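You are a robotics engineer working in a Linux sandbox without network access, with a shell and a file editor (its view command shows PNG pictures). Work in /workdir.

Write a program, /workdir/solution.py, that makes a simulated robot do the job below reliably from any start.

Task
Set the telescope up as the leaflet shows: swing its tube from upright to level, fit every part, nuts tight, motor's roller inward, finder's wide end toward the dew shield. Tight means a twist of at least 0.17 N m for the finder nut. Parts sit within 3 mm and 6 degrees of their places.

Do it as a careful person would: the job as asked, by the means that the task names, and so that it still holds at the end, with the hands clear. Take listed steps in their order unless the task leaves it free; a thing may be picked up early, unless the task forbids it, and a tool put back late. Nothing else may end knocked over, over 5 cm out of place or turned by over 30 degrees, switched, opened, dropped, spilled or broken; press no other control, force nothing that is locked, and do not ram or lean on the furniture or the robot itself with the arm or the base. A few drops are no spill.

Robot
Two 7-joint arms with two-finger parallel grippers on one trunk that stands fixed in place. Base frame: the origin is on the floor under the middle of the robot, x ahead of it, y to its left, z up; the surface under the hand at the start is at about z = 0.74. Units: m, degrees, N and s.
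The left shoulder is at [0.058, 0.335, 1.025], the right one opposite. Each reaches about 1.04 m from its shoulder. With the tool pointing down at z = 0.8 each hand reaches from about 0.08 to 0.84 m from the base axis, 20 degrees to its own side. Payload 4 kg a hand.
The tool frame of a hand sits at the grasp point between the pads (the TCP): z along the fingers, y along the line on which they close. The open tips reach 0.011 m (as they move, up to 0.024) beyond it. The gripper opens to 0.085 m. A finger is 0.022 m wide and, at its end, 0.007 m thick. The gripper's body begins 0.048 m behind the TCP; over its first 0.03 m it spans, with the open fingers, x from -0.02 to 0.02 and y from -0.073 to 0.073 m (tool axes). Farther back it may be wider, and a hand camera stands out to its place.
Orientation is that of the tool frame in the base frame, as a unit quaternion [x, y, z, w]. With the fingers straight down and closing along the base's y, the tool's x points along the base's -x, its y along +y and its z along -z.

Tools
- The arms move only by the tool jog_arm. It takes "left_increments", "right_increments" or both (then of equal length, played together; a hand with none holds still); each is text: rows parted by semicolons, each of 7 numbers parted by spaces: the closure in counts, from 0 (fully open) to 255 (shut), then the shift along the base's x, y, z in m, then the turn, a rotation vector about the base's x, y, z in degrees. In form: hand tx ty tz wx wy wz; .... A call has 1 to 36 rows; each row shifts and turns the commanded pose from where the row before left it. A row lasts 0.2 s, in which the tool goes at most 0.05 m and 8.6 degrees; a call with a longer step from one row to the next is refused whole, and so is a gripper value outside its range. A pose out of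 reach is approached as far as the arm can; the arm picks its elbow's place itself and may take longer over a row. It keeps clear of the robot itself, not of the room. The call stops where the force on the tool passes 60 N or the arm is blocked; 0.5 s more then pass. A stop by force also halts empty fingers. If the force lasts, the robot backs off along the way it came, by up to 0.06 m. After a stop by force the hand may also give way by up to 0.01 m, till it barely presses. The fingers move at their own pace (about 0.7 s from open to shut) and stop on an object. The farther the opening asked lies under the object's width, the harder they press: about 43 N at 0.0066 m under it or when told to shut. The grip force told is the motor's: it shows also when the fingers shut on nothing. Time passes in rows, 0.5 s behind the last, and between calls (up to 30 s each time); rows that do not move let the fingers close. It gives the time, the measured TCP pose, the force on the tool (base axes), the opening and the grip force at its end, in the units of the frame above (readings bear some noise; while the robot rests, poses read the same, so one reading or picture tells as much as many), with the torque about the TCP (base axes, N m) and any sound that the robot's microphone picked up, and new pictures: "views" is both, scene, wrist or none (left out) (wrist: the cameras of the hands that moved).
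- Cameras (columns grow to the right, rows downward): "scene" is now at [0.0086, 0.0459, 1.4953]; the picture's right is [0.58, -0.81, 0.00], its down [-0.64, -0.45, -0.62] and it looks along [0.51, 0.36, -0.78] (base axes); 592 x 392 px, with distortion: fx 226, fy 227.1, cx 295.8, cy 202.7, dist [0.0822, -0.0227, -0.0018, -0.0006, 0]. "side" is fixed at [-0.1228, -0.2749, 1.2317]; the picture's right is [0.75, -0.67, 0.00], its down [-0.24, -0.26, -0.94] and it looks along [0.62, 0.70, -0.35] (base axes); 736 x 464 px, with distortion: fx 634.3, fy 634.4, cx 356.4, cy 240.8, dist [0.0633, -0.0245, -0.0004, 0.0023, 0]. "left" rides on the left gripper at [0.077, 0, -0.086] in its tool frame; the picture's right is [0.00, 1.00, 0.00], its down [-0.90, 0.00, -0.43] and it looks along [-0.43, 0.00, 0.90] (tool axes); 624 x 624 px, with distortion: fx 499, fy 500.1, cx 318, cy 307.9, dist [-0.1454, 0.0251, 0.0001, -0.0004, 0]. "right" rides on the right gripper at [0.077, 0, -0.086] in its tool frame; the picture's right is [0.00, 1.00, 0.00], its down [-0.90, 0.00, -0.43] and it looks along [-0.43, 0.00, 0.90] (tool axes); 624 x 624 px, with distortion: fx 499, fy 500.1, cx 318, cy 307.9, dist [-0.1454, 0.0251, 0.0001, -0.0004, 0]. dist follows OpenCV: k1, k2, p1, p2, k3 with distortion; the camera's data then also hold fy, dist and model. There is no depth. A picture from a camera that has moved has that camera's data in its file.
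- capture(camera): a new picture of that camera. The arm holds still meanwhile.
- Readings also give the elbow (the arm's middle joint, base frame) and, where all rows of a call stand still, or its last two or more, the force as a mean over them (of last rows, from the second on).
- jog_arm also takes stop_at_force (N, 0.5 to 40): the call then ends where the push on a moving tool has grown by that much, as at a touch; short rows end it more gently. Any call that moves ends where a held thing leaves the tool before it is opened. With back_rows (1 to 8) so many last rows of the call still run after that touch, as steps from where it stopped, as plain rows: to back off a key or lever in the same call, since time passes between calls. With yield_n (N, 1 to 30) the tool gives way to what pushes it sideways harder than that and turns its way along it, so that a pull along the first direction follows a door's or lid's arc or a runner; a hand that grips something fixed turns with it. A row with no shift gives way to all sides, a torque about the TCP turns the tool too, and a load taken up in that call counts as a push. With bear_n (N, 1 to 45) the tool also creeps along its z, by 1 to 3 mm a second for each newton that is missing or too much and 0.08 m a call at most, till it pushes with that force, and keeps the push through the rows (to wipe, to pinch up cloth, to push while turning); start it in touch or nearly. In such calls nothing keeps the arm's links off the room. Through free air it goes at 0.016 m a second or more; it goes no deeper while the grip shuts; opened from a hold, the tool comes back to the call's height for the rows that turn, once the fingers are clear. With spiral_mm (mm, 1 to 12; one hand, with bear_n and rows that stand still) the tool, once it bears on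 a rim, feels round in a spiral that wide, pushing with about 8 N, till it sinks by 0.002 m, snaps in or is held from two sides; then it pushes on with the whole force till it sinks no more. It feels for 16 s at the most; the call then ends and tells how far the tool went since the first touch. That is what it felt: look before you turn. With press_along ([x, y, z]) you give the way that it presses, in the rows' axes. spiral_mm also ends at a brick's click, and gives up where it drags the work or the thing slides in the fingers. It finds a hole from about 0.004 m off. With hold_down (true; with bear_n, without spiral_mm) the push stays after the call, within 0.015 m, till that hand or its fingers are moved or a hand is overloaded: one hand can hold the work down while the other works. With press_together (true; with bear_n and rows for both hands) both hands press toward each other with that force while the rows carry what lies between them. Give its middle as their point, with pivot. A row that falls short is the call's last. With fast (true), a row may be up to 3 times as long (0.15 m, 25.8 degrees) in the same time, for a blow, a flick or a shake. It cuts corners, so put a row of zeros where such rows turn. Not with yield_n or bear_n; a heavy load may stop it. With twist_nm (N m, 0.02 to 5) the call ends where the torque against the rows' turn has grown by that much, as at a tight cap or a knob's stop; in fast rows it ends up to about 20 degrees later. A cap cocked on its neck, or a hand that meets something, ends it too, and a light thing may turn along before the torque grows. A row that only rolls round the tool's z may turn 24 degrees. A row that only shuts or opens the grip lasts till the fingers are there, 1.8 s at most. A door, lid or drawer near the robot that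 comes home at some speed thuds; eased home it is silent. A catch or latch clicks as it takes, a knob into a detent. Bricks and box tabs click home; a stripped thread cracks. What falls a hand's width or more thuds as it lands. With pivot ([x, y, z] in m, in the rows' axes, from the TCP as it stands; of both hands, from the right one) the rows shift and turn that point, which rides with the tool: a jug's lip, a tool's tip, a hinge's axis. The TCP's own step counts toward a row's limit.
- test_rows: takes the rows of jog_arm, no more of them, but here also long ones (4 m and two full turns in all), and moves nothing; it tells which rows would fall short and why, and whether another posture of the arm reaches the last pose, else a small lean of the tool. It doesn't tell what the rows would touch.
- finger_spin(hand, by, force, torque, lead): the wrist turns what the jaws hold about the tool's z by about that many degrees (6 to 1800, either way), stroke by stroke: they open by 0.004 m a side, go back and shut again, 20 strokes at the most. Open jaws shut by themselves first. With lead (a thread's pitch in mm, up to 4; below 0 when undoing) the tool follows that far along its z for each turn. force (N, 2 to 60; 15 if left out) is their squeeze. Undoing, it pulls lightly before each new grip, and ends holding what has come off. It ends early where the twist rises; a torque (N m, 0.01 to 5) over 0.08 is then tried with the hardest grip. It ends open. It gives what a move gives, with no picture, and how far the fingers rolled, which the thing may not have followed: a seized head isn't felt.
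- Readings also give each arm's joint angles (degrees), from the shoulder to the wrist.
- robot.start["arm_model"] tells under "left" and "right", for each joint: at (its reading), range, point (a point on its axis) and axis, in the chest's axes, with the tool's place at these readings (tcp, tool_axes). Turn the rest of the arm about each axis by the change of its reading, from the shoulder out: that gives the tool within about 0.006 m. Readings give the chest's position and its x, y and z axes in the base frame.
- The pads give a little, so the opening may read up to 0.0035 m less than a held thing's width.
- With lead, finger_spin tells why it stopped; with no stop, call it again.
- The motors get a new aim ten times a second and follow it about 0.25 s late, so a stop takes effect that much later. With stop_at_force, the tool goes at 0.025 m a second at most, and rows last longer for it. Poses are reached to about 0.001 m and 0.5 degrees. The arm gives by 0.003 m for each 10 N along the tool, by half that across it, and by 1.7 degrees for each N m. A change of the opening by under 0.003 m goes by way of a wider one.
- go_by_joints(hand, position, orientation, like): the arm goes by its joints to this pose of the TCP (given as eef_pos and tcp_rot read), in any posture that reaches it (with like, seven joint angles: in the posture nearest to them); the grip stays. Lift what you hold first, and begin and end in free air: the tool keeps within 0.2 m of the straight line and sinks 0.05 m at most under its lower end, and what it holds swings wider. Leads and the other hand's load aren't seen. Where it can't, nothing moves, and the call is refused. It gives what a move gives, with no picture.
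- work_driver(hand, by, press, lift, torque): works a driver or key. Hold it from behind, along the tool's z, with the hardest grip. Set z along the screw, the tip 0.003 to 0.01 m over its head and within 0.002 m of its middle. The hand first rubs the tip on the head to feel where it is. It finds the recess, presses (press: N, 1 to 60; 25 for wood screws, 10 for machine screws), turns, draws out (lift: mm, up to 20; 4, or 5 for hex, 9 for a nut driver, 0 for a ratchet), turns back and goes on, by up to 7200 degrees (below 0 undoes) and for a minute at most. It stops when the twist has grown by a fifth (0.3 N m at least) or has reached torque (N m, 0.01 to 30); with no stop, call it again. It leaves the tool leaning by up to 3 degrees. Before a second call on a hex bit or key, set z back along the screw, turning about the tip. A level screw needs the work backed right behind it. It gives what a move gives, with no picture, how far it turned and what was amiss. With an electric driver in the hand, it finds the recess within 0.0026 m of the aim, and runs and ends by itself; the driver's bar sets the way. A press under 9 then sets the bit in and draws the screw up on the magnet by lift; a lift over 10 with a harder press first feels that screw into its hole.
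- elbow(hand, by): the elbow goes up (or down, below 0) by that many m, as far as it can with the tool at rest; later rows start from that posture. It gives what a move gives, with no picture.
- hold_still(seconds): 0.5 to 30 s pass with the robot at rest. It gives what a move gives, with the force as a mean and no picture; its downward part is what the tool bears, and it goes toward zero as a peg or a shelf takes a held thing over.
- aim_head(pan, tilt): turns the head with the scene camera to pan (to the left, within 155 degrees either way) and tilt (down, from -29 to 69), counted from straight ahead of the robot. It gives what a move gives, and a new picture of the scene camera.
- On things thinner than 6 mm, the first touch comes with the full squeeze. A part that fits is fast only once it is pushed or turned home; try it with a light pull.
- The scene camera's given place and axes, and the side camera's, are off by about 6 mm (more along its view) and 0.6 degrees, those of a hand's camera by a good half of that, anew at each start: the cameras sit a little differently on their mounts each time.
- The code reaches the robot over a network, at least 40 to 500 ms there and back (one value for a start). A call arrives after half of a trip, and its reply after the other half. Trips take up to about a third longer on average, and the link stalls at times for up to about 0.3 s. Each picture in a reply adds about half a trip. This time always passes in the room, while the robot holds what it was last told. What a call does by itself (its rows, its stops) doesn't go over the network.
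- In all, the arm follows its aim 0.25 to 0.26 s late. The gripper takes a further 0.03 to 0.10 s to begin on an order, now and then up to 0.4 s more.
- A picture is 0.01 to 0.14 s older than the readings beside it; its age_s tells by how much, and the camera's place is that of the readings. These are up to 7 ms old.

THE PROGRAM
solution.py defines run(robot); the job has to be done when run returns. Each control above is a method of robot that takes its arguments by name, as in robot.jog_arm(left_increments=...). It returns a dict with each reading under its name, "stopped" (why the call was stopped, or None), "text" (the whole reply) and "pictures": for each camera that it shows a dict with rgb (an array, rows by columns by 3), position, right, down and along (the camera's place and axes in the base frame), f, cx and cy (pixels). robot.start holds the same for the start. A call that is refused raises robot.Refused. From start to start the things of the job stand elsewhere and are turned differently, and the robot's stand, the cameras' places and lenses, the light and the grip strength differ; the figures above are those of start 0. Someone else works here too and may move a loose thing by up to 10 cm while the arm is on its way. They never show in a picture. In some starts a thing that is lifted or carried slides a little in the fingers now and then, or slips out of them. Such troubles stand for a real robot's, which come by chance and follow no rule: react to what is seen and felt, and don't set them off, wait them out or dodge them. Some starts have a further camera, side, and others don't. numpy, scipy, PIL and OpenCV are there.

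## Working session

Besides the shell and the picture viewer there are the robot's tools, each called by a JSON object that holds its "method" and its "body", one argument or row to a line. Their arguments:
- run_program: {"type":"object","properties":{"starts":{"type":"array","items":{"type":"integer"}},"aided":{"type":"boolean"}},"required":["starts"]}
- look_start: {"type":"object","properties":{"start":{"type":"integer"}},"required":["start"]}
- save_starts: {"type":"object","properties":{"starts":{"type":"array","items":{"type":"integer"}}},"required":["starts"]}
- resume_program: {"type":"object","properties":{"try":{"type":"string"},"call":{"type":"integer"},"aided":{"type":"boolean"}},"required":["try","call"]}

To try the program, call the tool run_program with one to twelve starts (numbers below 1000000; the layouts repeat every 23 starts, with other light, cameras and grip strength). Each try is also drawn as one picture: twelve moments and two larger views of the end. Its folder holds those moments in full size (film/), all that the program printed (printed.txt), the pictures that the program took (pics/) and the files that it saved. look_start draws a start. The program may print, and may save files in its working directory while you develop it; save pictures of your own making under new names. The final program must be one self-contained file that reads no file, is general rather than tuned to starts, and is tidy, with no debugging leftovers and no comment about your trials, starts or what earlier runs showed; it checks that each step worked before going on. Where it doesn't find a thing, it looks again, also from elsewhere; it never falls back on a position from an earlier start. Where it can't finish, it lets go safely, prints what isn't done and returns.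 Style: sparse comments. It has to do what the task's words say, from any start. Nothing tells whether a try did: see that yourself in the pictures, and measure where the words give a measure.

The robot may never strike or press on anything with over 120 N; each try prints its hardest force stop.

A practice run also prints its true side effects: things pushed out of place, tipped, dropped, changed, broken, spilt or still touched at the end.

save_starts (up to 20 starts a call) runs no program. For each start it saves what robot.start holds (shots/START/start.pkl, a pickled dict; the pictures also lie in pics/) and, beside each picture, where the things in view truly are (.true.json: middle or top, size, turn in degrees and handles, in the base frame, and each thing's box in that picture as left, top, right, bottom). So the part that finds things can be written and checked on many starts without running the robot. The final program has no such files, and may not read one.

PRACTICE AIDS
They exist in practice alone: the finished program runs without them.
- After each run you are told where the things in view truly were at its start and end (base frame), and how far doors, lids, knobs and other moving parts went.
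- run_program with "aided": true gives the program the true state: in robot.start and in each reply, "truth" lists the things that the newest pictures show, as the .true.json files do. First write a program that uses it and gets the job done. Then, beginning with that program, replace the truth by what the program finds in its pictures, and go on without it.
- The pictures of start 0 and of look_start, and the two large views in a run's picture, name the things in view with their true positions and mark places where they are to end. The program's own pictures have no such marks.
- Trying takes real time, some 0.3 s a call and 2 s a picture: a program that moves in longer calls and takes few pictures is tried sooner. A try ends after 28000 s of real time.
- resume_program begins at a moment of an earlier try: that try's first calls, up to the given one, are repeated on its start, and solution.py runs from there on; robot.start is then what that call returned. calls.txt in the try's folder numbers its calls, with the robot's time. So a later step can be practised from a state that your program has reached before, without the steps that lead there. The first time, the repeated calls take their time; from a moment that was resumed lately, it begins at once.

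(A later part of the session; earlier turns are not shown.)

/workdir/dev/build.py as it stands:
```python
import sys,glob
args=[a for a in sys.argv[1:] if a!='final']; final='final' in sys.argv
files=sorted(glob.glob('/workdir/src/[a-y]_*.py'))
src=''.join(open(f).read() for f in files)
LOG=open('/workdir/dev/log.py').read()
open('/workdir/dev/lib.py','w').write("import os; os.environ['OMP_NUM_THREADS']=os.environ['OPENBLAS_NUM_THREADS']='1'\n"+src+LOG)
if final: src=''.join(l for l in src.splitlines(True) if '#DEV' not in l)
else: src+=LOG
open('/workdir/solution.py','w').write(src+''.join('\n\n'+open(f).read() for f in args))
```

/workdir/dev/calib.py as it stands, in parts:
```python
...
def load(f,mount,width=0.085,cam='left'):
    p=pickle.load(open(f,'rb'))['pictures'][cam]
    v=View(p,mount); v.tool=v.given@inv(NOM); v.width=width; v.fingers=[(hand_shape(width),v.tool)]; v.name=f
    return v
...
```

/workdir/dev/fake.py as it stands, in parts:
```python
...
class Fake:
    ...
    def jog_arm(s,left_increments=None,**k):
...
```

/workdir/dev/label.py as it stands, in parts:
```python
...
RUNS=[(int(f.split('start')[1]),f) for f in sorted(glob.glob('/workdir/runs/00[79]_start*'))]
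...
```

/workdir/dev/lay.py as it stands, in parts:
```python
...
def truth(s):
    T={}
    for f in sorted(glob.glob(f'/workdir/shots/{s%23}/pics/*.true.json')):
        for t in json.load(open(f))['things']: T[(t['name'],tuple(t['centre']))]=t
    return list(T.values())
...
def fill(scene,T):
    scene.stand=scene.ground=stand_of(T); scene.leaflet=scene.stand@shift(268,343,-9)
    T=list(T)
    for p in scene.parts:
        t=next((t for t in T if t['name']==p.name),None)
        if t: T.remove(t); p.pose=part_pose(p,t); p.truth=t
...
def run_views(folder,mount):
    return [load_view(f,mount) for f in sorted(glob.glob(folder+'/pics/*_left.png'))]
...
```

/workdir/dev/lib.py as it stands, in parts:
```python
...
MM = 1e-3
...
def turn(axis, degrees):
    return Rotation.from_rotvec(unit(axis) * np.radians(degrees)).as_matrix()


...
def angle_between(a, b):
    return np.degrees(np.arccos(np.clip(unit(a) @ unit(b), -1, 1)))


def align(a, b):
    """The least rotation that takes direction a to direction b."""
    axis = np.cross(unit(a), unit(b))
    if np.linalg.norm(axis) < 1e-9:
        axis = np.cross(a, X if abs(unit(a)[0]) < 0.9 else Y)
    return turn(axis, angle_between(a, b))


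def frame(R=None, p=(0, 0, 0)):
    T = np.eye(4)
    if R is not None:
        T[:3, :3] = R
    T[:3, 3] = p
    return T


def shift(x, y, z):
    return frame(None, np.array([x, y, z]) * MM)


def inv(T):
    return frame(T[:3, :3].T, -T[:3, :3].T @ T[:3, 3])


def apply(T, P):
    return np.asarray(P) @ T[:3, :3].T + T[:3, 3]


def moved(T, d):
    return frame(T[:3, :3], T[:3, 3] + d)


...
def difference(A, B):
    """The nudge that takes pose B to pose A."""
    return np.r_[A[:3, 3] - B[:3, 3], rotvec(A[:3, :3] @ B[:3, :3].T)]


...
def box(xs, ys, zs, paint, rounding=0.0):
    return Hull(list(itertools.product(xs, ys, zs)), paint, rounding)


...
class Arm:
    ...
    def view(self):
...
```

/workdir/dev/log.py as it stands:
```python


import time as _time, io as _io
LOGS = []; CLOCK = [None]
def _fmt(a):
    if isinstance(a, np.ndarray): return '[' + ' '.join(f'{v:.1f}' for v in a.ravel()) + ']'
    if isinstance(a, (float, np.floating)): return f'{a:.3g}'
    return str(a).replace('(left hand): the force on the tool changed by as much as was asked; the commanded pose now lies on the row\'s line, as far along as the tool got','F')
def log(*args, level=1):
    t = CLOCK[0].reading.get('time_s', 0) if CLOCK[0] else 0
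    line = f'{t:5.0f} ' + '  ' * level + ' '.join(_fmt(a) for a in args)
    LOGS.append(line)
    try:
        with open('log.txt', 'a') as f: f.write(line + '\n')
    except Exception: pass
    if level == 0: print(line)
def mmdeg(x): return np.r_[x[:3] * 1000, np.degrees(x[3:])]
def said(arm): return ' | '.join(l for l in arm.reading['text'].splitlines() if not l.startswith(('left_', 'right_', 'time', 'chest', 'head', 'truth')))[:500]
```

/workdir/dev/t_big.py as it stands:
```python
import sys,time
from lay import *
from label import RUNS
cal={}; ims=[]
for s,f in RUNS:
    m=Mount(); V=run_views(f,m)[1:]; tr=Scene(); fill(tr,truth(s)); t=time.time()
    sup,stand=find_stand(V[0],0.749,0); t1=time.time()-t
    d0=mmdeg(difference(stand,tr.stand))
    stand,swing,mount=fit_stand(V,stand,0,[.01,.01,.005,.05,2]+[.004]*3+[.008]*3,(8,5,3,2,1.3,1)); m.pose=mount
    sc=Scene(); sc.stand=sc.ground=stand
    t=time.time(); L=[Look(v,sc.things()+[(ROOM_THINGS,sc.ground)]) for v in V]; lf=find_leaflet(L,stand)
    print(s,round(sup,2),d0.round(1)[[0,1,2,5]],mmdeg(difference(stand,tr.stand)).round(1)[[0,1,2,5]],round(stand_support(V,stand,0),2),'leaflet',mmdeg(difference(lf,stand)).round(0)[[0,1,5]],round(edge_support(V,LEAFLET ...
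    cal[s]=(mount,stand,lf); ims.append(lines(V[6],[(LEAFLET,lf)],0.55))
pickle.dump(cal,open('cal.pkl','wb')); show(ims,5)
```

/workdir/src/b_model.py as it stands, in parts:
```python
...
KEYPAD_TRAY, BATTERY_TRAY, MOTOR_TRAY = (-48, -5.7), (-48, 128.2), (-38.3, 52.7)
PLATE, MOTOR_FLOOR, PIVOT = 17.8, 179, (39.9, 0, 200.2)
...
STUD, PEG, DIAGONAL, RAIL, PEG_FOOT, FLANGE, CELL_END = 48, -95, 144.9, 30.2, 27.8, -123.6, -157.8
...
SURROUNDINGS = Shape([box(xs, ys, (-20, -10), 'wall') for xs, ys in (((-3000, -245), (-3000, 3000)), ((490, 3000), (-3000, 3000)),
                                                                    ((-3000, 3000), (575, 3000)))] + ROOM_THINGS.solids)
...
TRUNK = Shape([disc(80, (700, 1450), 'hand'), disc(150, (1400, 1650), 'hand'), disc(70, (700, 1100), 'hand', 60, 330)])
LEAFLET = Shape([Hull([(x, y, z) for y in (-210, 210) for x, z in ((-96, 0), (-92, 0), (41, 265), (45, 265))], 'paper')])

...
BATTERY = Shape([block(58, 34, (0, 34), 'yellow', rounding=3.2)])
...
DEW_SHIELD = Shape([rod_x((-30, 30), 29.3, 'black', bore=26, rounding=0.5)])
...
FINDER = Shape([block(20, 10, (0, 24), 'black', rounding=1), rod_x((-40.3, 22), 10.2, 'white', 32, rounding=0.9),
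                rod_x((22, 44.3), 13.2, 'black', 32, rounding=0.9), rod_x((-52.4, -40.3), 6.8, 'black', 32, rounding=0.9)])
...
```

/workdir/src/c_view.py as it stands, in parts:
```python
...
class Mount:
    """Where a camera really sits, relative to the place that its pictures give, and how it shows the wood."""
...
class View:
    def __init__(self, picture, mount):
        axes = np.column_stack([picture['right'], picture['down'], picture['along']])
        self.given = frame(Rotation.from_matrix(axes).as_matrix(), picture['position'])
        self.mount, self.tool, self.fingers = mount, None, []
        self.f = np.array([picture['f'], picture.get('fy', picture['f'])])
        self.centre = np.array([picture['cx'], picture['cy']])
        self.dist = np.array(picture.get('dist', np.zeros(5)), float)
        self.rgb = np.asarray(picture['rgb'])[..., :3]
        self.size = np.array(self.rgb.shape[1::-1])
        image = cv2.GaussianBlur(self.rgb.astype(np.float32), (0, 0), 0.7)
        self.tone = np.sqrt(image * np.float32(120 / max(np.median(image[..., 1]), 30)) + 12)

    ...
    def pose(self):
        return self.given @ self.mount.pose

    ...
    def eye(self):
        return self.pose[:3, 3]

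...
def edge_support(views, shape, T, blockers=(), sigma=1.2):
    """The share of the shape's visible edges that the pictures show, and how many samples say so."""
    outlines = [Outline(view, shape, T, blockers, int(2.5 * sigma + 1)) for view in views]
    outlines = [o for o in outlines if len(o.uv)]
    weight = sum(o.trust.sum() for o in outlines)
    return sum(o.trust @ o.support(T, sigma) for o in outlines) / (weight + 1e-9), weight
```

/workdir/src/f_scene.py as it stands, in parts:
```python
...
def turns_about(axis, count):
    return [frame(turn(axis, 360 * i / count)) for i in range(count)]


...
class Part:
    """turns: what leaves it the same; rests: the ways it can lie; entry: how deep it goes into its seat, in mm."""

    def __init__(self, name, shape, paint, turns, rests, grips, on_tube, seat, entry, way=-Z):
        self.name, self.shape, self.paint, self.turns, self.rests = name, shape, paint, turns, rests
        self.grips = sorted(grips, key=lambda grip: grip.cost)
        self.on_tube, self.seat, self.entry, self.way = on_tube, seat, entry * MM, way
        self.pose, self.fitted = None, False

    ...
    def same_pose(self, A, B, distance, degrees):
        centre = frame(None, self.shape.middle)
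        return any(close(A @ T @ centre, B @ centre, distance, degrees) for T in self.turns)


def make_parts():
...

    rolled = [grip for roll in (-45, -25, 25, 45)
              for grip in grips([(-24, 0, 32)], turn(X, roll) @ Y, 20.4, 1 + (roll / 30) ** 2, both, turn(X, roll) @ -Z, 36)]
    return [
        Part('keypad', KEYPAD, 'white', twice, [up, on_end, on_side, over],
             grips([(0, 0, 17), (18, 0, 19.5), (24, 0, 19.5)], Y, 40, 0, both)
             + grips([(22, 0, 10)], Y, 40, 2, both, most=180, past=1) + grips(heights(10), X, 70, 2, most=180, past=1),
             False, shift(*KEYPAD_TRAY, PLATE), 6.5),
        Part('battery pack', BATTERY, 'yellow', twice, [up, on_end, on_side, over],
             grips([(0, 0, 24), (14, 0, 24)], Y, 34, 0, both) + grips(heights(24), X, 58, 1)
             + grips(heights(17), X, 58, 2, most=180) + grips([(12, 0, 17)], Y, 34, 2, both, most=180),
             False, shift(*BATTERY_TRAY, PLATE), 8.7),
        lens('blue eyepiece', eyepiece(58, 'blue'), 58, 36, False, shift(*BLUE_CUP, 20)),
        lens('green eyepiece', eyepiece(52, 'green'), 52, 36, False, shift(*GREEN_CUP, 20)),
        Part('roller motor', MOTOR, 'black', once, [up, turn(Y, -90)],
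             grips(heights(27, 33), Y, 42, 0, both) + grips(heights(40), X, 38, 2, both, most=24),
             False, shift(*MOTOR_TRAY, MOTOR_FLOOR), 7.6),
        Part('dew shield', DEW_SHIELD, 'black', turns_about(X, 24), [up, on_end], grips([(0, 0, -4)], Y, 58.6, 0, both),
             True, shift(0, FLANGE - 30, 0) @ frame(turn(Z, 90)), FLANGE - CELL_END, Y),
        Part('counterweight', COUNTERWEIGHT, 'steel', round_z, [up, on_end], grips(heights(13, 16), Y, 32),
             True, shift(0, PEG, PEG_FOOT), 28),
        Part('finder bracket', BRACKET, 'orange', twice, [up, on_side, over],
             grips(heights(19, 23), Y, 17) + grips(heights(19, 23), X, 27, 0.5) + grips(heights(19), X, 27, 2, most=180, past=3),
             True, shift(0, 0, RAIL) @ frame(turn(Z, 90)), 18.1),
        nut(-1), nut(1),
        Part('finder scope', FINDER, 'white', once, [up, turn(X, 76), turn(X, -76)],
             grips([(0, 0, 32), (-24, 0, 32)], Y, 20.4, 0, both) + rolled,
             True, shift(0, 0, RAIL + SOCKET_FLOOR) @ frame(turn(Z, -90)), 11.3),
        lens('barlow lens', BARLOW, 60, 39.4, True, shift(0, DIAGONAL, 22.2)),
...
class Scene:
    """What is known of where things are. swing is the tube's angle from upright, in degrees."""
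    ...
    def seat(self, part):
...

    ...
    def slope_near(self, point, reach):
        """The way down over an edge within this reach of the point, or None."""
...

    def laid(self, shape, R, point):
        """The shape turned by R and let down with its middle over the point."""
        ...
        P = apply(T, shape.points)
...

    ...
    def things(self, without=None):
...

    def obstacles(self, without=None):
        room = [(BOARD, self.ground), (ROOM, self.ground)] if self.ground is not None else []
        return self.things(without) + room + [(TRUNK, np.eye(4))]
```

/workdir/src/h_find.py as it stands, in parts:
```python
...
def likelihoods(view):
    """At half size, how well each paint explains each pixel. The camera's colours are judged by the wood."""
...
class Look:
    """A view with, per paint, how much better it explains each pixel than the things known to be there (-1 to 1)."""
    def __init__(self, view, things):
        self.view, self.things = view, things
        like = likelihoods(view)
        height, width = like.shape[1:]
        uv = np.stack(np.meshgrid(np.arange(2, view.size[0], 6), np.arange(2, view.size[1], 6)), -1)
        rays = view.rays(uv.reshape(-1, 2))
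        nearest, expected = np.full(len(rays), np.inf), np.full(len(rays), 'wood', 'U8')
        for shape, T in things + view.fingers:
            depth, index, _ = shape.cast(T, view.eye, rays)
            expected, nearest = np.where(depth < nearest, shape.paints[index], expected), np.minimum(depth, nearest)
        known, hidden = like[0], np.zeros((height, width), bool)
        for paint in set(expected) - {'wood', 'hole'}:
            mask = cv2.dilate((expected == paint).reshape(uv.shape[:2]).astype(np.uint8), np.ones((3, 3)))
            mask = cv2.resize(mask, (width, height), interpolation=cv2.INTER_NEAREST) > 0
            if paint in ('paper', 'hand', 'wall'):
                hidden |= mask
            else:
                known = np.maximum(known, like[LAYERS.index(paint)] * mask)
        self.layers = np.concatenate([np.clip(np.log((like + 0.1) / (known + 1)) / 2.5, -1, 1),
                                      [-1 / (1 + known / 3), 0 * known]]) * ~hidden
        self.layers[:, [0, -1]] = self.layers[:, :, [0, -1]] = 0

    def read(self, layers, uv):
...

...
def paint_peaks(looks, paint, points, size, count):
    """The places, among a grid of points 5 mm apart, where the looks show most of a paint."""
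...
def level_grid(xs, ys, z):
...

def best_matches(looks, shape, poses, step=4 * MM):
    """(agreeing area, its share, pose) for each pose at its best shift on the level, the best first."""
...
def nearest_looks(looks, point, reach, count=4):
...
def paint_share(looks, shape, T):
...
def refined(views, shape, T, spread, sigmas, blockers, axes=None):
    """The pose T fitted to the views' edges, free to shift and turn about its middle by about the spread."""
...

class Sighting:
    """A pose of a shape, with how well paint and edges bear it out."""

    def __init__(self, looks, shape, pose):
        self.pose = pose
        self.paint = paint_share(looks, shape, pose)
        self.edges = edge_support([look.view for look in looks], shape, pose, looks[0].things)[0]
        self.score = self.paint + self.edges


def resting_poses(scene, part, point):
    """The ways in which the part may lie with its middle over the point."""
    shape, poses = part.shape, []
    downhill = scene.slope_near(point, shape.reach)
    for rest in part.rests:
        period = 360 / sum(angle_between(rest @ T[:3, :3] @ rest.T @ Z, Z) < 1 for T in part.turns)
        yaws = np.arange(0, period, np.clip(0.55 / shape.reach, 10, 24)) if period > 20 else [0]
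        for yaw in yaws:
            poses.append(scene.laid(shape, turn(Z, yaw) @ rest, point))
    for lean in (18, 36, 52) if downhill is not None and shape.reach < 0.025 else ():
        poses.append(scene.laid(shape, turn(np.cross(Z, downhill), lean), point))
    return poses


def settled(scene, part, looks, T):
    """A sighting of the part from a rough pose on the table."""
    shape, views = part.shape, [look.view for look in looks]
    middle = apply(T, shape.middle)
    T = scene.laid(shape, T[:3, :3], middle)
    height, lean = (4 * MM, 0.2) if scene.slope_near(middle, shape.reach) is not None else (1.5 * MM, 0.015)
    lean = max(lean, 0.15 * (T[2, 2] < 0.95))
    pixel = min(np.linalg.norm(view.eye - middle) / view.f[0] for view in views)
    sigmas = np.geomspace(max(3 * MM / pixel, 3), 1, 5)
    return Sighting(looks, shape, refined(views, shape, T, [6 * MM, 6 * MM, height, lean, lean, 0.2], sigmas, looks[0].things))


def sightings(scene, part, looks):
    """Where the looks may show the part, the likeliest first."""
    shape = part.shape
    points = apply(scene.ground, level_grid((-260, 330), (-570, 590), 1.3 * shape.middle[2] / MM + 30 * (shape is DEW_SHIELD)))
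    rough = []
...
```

View /tmp/a.png

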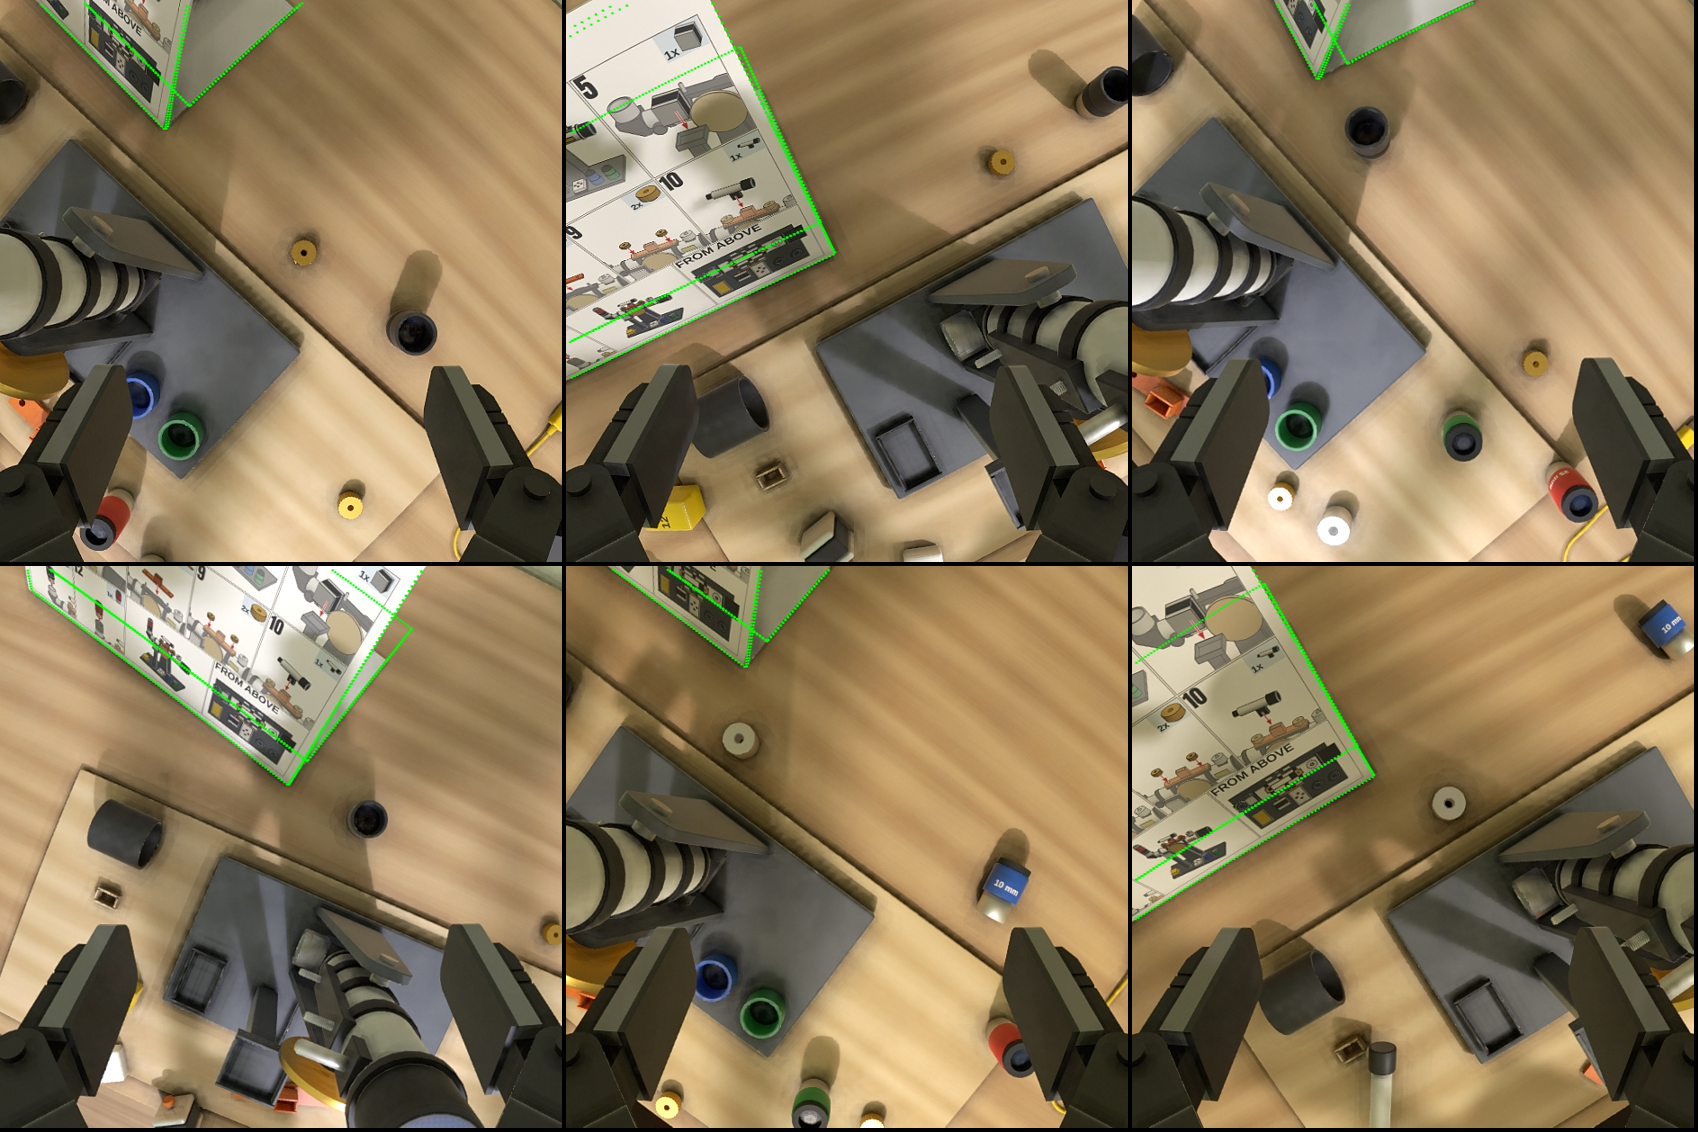

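```bash
cd /workdir; python3 - <<'E'
s=open('src/b_model.py').read()
s=s.replace("""((-96, 0), (-92, 0), (41, 265), (45, 265))], 'paper')])""","""((-96, 0), (-92, 0), (41, 265), (45, 265))], 'paper'),
                 box((-60, 140), (-210, 210), (0, 2), 'paper')])""")
open('src/b_model.py','w').write(s)
s=open('src/c_view.py').read()
s=s.replace("""        self.mount, self.tool, self.fingers = mount, None, []
""","""        self.mount, self.tool, self.fingers, self.likelihoods = mount, None, [], None
""")
open('src/c_view.py','w').write(s)
s=open('src/h_find.py').read()
s=s.replace("""        like = likelihoods(view)
""","""        if view.likelihoods is None:
            view.likelihoods = likelihoods(view)
        like = view.likelihoods
""")
s=s.replace("""        self.layers[:, [0, -1]] = self.layers[:, :, [0, -1]] = 0
""","""        self.layers[:, 0] = self.layers[:, -16:] = self.layers[:, :, [0, -1]] = 0
""")
i=s.index('class Sighting:')
s=s[:i]+'''class Sighting:
    """A pose of a shape, with how well paint and edges bear it out."""

    def __init__(self, looks, shape, pose):
        self.pose = pose
        self.paint = paint_share(looks, shape, pose)
        self.edges = edge_support([look.view for look in looks], shape, pose, looks[0].things)[0]
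        self.score = self.paint + 2 * self.edges
        self.likely = self.paint > 0.22 and self.edges > 0.5 and self.score > 1.45


def resting_poses(scene, part, point):
    """The ways in which the part may lie with its middle over the point."""
    shape, poses = part.shape, []
    downhill = scene.slope_near(point, shape.reach)
    for rest in part.rests:
        period = 360 / sum(angle_between(rest @ T[:3, :3] @ rest.T @ Z, Z) < 1 for T in part.turns)
        yaws = np.arange(0, period, np.clip(0.55 / shape.reach, 10, 24)) if period > 20 else [0]
        poses.append([scene.laid(shape, turn(Z, yaw) @ rest, point) for yaw in yaws])
    if downhill is not None and shape.reach < 0.025:
        poses.append([scene.laid(shape, turn(np.cross(Z, downhill), lean), point) for lean in (18, 36, 52)])
    return poses


def settled(scene, part, looks, T):
    """A sighting of the part from a rough pose on the table."""
    shape, views = part.shape, [look.view for look in looks]
    middle = apply(T, shape.middle)
    T = scene.laid(shape, T[:3, :3], middle)
    height, lean = (4 * MM, 0.2) if scene.slope_near(middle, shape.reach) is not None else (1.5 * MM, 0.015)
    lean = max(lean, 0.15 * (T[2, 2] < 0.95))
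    pixel = min(np.linalg.norm(view.eye - middle) / view.f[0] for view in views)
    sigmas = np.geomspace(max(3 * MM / pixel, 3), 1, 5)
    T = refined(views, shape, T, [6 * MM, 6 * MM, height, lean, lean, 0.2], sigmas, looks[0].things)
    centre = frame(None, shape.middle)
    twins = [T @ centre @ twin @ inv(centre) for twin in part.twins]
    return Sighting(looks, shape, max(twins, key=lambda T: 3 * T[2, 2] + T[:3, 0] @ scene.seat(part)[:3, 0]))


def sighting(scene, part, looks, around=None, within=np.inf):
    """The likeliest sighting of the part in the looks, or None."""
    shape = part.shape
    points = apply(scene.ground, level_grid((-240, 420), (-600, 570), 1.3 * shape.middle[2] / MM + 30 * (shape is DEW_SHIELD)))
    peaks = paint_peaks(looks, part.paint, points, shape.reach / 2.5, 30)
    rough = []
    for peak in [peak for peak in peaks if around is None or np.linalg.norm((peak - around)[:2]) < within][:7]:
        near = nearest_looks(looks, peak, shape.reach)
        for poses in resting_poses(scene, part, peak) if near else ():
            matches = best_matches(near[:3], shape, poses)
            unlike = [m for m in matches if not part.same_pose(m[2], matches[0][2], 1, 40)]
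            rough += [(area, T, near) for area, share, T in matches[:1] + unlike[:1] if share > 0.1]
    rough.sort(key=lambda r: -r[0])
    found = [settled(scene, part, near, T) for area, T, near in rough[:7] if area > 0.4 * rough[0][0]]
    upright = 0.04 if part.handled else 0.2
    return max((s for s in found if s.likely), key=lambda s: s.score + upright * s.pose[2, 2], default=None)
'''
open('src/h_find.py','w').write(s)
s=open('src/f_scene.py').read()
s=s.replace('''    def __init__(self, name, shape, paint, turns, rests, grips, on_tube, seat, entry, way=-Z):
        self.name, self.shape, self.paint, self.turns, self.rests = name, shape, paint, turns, rests
''','''    def __init__(self, name, shape, paint, turns, rests, grips, on_tube, seat, entry, way=-Z, twins=(np.eye(4),)):
        self.name, self.shape, self.paint, self.turns, self.rests, self.twins = name, shape, paint, turns, rests, twins
''')
s=s.replace("self.pose, self.fitted = None, False","self.pose, self.handled, self.fitted = None, False, False")
s=s.replace("False, shift(*BATTERY_TRAY, PLATE), 8.7),","False, shift(*BATTERY_TRAY, PLATE), 8.7, twins=turns_about(X, 4)),")
s=s.replace("Part('battery pack', BATTERY, 'yellow', twice, [up, on_end, on_side, over],","Part('battery pack', BATTERY, 'yellow', twice, [up, on_end],")
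s=s.replace("FLANGE - CELL_END, Y),","FLANGE - CELL_END, Y, twice),")
s=s.replace("True, shift(0, PEG, PEG_FOOT), 28),","True, shift(0, PEG, PEG_FOOT), 28, twins=turns_about(X, 2)),")
s=s.replace('''    def obstacles(self, without=None):''','''    def looks(self, views, without=None):
        return [Look(view, self.things(without) + [(SURROUNDINGS, self.ground)]) for view in views]

    def obstacles(self, without=None):''')
open('src/f_scene.py','w').write(s)
E
python3 dev/build.py; cd dev; python3 t_big.py | cut -c1-120 | tail -14 | awk '{print $1,$2,$(NF-2)}' | tr '\n' ';'; cat > t_find.py <<'E'
import sys,time
from lay import *
from label import RUNS
cal=pickle.load(open('cal.pkl','rb'))
sel=[int(a) for a in sys.argv[1:]]; found={}
ORDER='yellow orange red green blue brass white black steel'.split()
for s,f in RUNS:
    if sel and s not in sel: continue
    m=Mount(); m.pose=cal[s][0]; V=run_views(f,m)[1:]; tr=Scene(); fill(tr,truth(s))
    sc=Scene(); sc.stand=sc.ground=cal[s][1]; sc.leaflet=cal[s][2]
    t0=time.time(); out=[]
    for p in sorted(sc.parts,key=lambda p:(p.paint in ('white','black','steel'),p.paint=='steel',-p.shape.reach*(p.shape is not FINDER))):
        x=sighting(sc,p,sc.looks(V))
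        if x is None: out.append(f'{p.name}: NONE'); continue
        p.pose=x.pose
        q=min((q for q in tr.parts if q.name==p.name),key=lambda q:np.linalg.norm(q.middle-p.middle))
        d=np.linalg.norm(p.middle-q.middle)*1000; tilt=angle_between(x.pose[:3,2],Z); tt=q.truth['tilt']*(p.shape is not DEW_SHIELD)
        if d>2.5 or abs(tilt-tt)>6 or x.score<1.8: out.append(f'{p.name}: [{x.paint:.2f} {x.edges:.2f} d{d:.0f} t{tilt:.0f}/{tt:.0f}]')
    pickle.dump([p.pose for p in sc.parts],open(f'/workdir/dev/found_{s}.pkl','wb'))
    print('start',s,round(time.time()-t0),*out,flush=True)
E
(python3 t_find.py 0 7 1 11 14 15 17 > /tmp/f1.txt &  python3 t_find.py 18 19 22 3 6 8 9 > /tmp/f2.txt; wait); echo; cat /tmp/f1.txt /tmp/f2.txt
```

```text
0 0.69 0.7;7 0.69 0.65;1 0.66 0.7;11 0.63 0.79;14 0.7 0.68;15 0.7 0.68;17 0.62 0.71;18 0.73 0.75;19 0.65 0.72;22 0.7 0.68;3 0.75 0.75;6 0.7 0.71;8 0.64 0.76;9 0.72 0.71;
start 0 17 finder nut: [0.58 0.77 d2 t12/0]
start 7 16
start 1 18 green eyepiece: [0.26 0.68 d1 t3/0] barlow lens: [0.37 0.58 d0 t1/0]
start 11 19
start 14 18 finder nut: [0.72 0.83 d2 t7/0]
start 15 17 roller motor: [0.34 0.67 d0 t14/14]
start 17 18
start 18 17
start 19 19
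start 22 20 barlow lens: [0.32 0.71 d1 t1/0]
start 3 21
start 6 18
start 8 20 barlow lens: [0.28 0.74 d1 t1/0]
start 9 20
```

```bash
cd /workdir; cat > dev/run_x.py <<'E'
def run(robot):
    s = robot.start
    T = frame(Rotation.from_quat(s['left_tcp_rot']).as_matrix(), s['left_eef_pos'])
    def go(A, B, grip, rest=0, **k):
        d = difference(B, A); n = int(max(0, np.linalg.norm(d[:3]) / k.pop('pace', 0.03), np.degrees(np.linalg.norm(d[3:])) / 8)) + 1
        r = robot.jog_arm(left_increments=';'.join([f'{grip} ' + ' '.join(f'{v / n:.6f}' for v in (*d[:3], *np.degrees(d[3:])))] * n + [f'{grip} 0 0 0 0 0 0'] * rest), **k)
        print(r['left_eef_pos'], r['left_wrist_force'], (r['stopped'] or '')[:18])
        return frame(Rotation.from_quat(r['left_tcp_rot']).as_matrix(), r['left_eef_pos']) if r['stopped'] else B
    R = align(T[:3, 2], -Z) @ T[:3, :3]
    T = go(T, frame(R, T[:3, 3] + 0.0 * Z), 255)
    T = go(T, frame(R, [0.541, 0.656, 1.13]), 255)
    T = go(T, frame(R, [0.541, 0.656, 1.085]), 255, stop_at_force=2.5, pace=0.003)
    for f in (3.5, 5, 7):
        T = go(T, moved(T, -0.012 * Z), 255, stop_at_force=f, pace=0.003)
    for i in range(4):
        T = go(T, moved(T, -0.0015 * Z), 255, rest=6)
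    T = go(T, moved(T, 0.05 * Z), 255)
E
python3 dev/build.py dev/run_x.py; grep -n spin runs/014_start39/calls.txt
```

```text
267:267 499.7 s finger_spin
268:268 558.8 s finger_spin
269:269 624.9 s finger_spin
300:300 735.0 s finger_spin
301:301 807.3 s finger_spin
302:302 858.8 s finger_spin
```

{"method": "resume_program", "body": {
  "try": "014_start39",
  "call": 379
}}

```text
start 39: the program ran to its end; ended at 1021 s after 11 calls; force stops 0; side effects: none; picture: runs/016_start39/film.png
truly, at the start (base frame, m): roller motor middle [0.386, 0.918, 0.761], turned -27.0 degrees; battery pack middle [0.409, 0.765, 0.766], turned -85.0 degrees; keypad middle [0.303, 0.63, 0.76], turned -81.0 degrees; blue eyepiece middle [0.302, 0.326, 0.778], turned -21.0 degrees; green eyepiece middle [0.34, 0.51, 0.775], turned -65.0 degrees; red eyepiece middle [0.473, 0.269, 0.782], turned 168.0 degrees; barlow lens middle [0.682, 0.266, 0.77], turned -86.0 degrees; counterweight middle [0.318, 0.423, 0.76], turned -25.0 degrees; dew shield middle [0.57, 0.775, 0.781], turned -1.0 degrees; finder bracket middle [0.387, 0.718, 0.764], turned -1.0 degrees; finder scope middle [0.656, 0.503, 0.763], turned -81.0 degrees; finder nut middle [0.406, 0.315, 0.756], turned -23.0 degrees; finder nut middle [0.697, 0.154, 0.747], turned -164.0 degrees; telescope tube middle [0.538, 0.512, 0.956], turned to -0.0 degrees (shut 0.0, open 90.0); telescope stand middle [0.5, 0.51, 0.857], turned -90.0 degrees; telescope board middle [0.455, 0.51, 0.75], turned -90.0 degrees
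truly, at the end (base frame, m): roller motor middle [0.468, 0.563, 0.949], turned -90.0 degrees; battery pack middle [0.453, 0.639, 0.784], turned -90.0 degrees; keypad middle [0.452, 0.505, 0.778], turned 90.0 degrees; blue eyepiece middle [0.451, 0.441, 0.798], turned -105.0 degrees; green eyepiece middle [0.452, 0.383, 0.795], turned -90.0 degrees; red eyepiece middle [0.54, 0.665, 1.027], turned 32.0 degrees; barlow lens middle [0.54, 0.66, 0.986], turned -45.0 degrees; counterweight middle [0.539, 0.42, 0.998], turned 29.0 degrees; dew shield middle [0.54, 0.357, 0.964], turned -90.0 degrees; finder bracket middle [0.539, 0.514, 0.994], turned -90.0 degrees; finder scope middle [0.539, 0.522, 1.019], turned -90.0 degrees; finder nut middle [0.54, 0.467, 0.997], turned 133.0 degrees; finder nut middle [0.54, 0.562, 0.987], turned -123.0 degrees; telescope tube middle [0.537, 0.504, 0.951], turned to 83.9 degrees (shut 0.0, open 90.0); telescope stand middle [0.5, 0.51, 0.857], turned -90.0 degrees; telescope board middle [0.455, 0.51, 0.75], turned -90.0 degrees
truly, parts that move: telescope tube turns from 0 (shut) to 90 (open) degrees: -0 at the start, -0 to 89.8 on the way, 83.9 at the end
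[0.5209, 0.6562, 1.1592] [-0.2, 0.3, 0.7] 
[0.5409, 0.6561, 1.1298] [0.4, -0.9, 0.7] 
[0.5399, 0.6562, 1.099] [0.1, 0.7, 0.2] stopped in row 13 
[0.5411, 0.6561, 1.0984] [-0.1, 0.0, 0.2] stopped in row 3 (
[0.541, 0.6562, 1.098] [-0.2, -0.1, -0.4] stopped in row 3 (
[0.5402, 0.6576, 1.0915] [-0.5, 2.1, 6.3] 
[0.5407, 0.6572, 1.0897] [-0.6, 1.8, 5.6] 
[0.5402, 0.657, 1.0885] [-0.2, 1.8, 5.4] 
[0.5401, 0.658, 1.0875] [-0.5, 1.9, 6.4] 
[0.5403, 0.6581, 1.0862] [-1.4, 2.0, 7.2] 
[0.5418, 0.6572, 1.1312] [-0.1, 0.0, -0.1]
```

```bash
cd /workdir; cat > dev/run_x.py <<'E'
def run(robot):
    for t in (0.24, 0.24, 0.3, 0.4, 0.55, 0.8):
        r = robot.finger_spin(hand='left', by=360, lead=1.0, torque=t)
        print(t, r['left_eef_pos'], r['stopped'], [l for l in r['text'].splitlines() if not l.startswith(('left', 'right_', 'time', 'chest', 'head', 'truth'))], [k for k in r if not k.startswith(('left', 'right', 'chest'))])
E
python3 dev/build.py dev/run_x.py
```

```text
(no output)
```

{"method": "resume_program", "body": {
  "try": "014_start39",
  "call": 302
}}

```text
start 39: the program ran to its end; ended at 1049 s after 6 calls; force stops 0; side effects: none; picture: runs/017_start39/film.png
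truly, at the start (base frame, m): roller motor middle [0.386, 0.918, 0.761], turned -27.0 degrees; battery pack middle [0.409, 0.765, 0.766], turned -85.0 degrees; keypad middle [0.303, 0.63, 0.76], turned -81.0 degrees; blue eyepiece middle [0.302, 0.326, 0.778], turned -21.0 degrees; green eyepiece middle [0.34, 0.51, 0.775], turned -65.0 degrees; red eyepiece middle [0.473, 0.269, 0.782], turned 168.0 degrees; barlow lens middle [0.682, 0.266, 0.77], turned -86.0 degrees; counterweight middle [0.318, 0.423, 0.76], turned -25.0 degrees; dew shield middle [0.57, 0.775, 0.781], turned -1.0 degrees; finder bracket middle [0.387, 0.718, 0.764], turned -1.0 degrees; finder scope middle [0.656, 0.503, 0.763], turned -81.0 degrees; finder nut middle [0.406, 0.315, 0.756], turned -23.0 degrees; finder nut middle [0.697, 0.154, 0.747], turned -164.0 degrees; telescope tube middle [0.538, 0.512, 0.956], turned to -0.0 degrees (shut 0.0, open 90.0); telescope stand middle [0.5, 0.51, 0.857], turned -90.0 degrees; telescope board middle [0.455, 0.51, 0.75], turned -90.0 degrees
truly, at the end (base frame, m): roller motor middle [0.468, 0.563, 0.949], turned -90.0 degrees; battery pack middle [0.453, 0.639, 0.784], turned -90.0 degrees; keypad middle [0.451, 0.505, 0.778], turned 90.0 degrees; blue eyepiece middle [0.451, 0.441, 0.798], turned -105.0 degrees; green eyepiece middle [0.452, 0.383, 0.795], turned -90.0 degrees; red eyepiece middle [0.473, 0.269, 0.782], turned 168.0 degrees; barlow lens middle [0.682, 0.266, 0.77], turned -86.0 degrees; counterweight middle [0.539, 0.415, 0.988], turned 30.0 degrees; dew shield middle [0.54, 0.356, 0.948], turned 11.0 degrees; finder bracket middle [0.539, 0.51, 0.994], turned -90.0 degrees; finder scope middle [0.656, 0.503, 0.763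], turned -81.0 degrees; finder nut middle [0.54, 0.462, 0.992], turned 133.0 degrees; finder nut middle [0.54, 0.558, 0.992], turned -131.0 degrees; telescope tube middle [0.537, 0.503, 0.951], turned to 90.0 degrees (shut 0.0, open 90.0); telescope stand middle [0.5, 0.51, 0.857], turned -90.0 degrees; telescope board middle [0.455, 0.51, 0.75], turned -90.0 degrees
truly, parts that move: telescope tube turns from 0 (shut) to 90 (open) degrees: -0 at the start, -0 to 90 on the way, 90 at the end
0.24 [0.5398, 0.5578, 1.0172] the twist at the wrist rose to the torque asked for ['fingers rolled: 111.0', 'strokes: 5', 'stopped: the twist at the wrist rose to the torque asked for'] ['stopped', 'text', 'time_s', 'head pan, tilt', 'fingers rolled', 'strokes', 'pictures']
0.24 [0.5396, 0.5577, 1.0172] the twist at the wrist rose to the torque asked for ['fingers rolled: 2.0', 'strokes: 2', 'stopped: the twist at the wrist rose to the torque asked for'] ['stopped', 'text', 'time_s', 'head pan, tilt', 'fingers rolled', 'strokes', 'pictures']
0.3 [0.5394, 0.5578, 1.0172] None ['fingers rolled: 360.0', 'strokes: 6'] ['stopped', 'text', 'time_s', 'head pan, tilt', 'fingers rolled', 'strokes', 'pictures']
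0.4 [0.5405, 0.5579, 1.0165] None ['fingers rolled: 360.0', 'strokes: 4'] ['stopped', 'text', 'time_s', 'head pan, tilt', 'fingers rolled', 'strokes', 'pictures']
0.55 [0.5395, 0.5575, 1.0168] None ['fingers rolled: 360.0', 'strokes: 4'] ['stopped', 'text', 'time_s', 'head pan, tilt', 'fingers rolled', 'strokes', 'pictures']
0.8 [0.5405, 0.5577, 1.0168] None ['fingers rolled: 360.0', 'strokes: 4'] ['stopped', 'text', 'time_s', 'head pan, tilt', 'fingers rolled', 'strokes', 'pictures']
```

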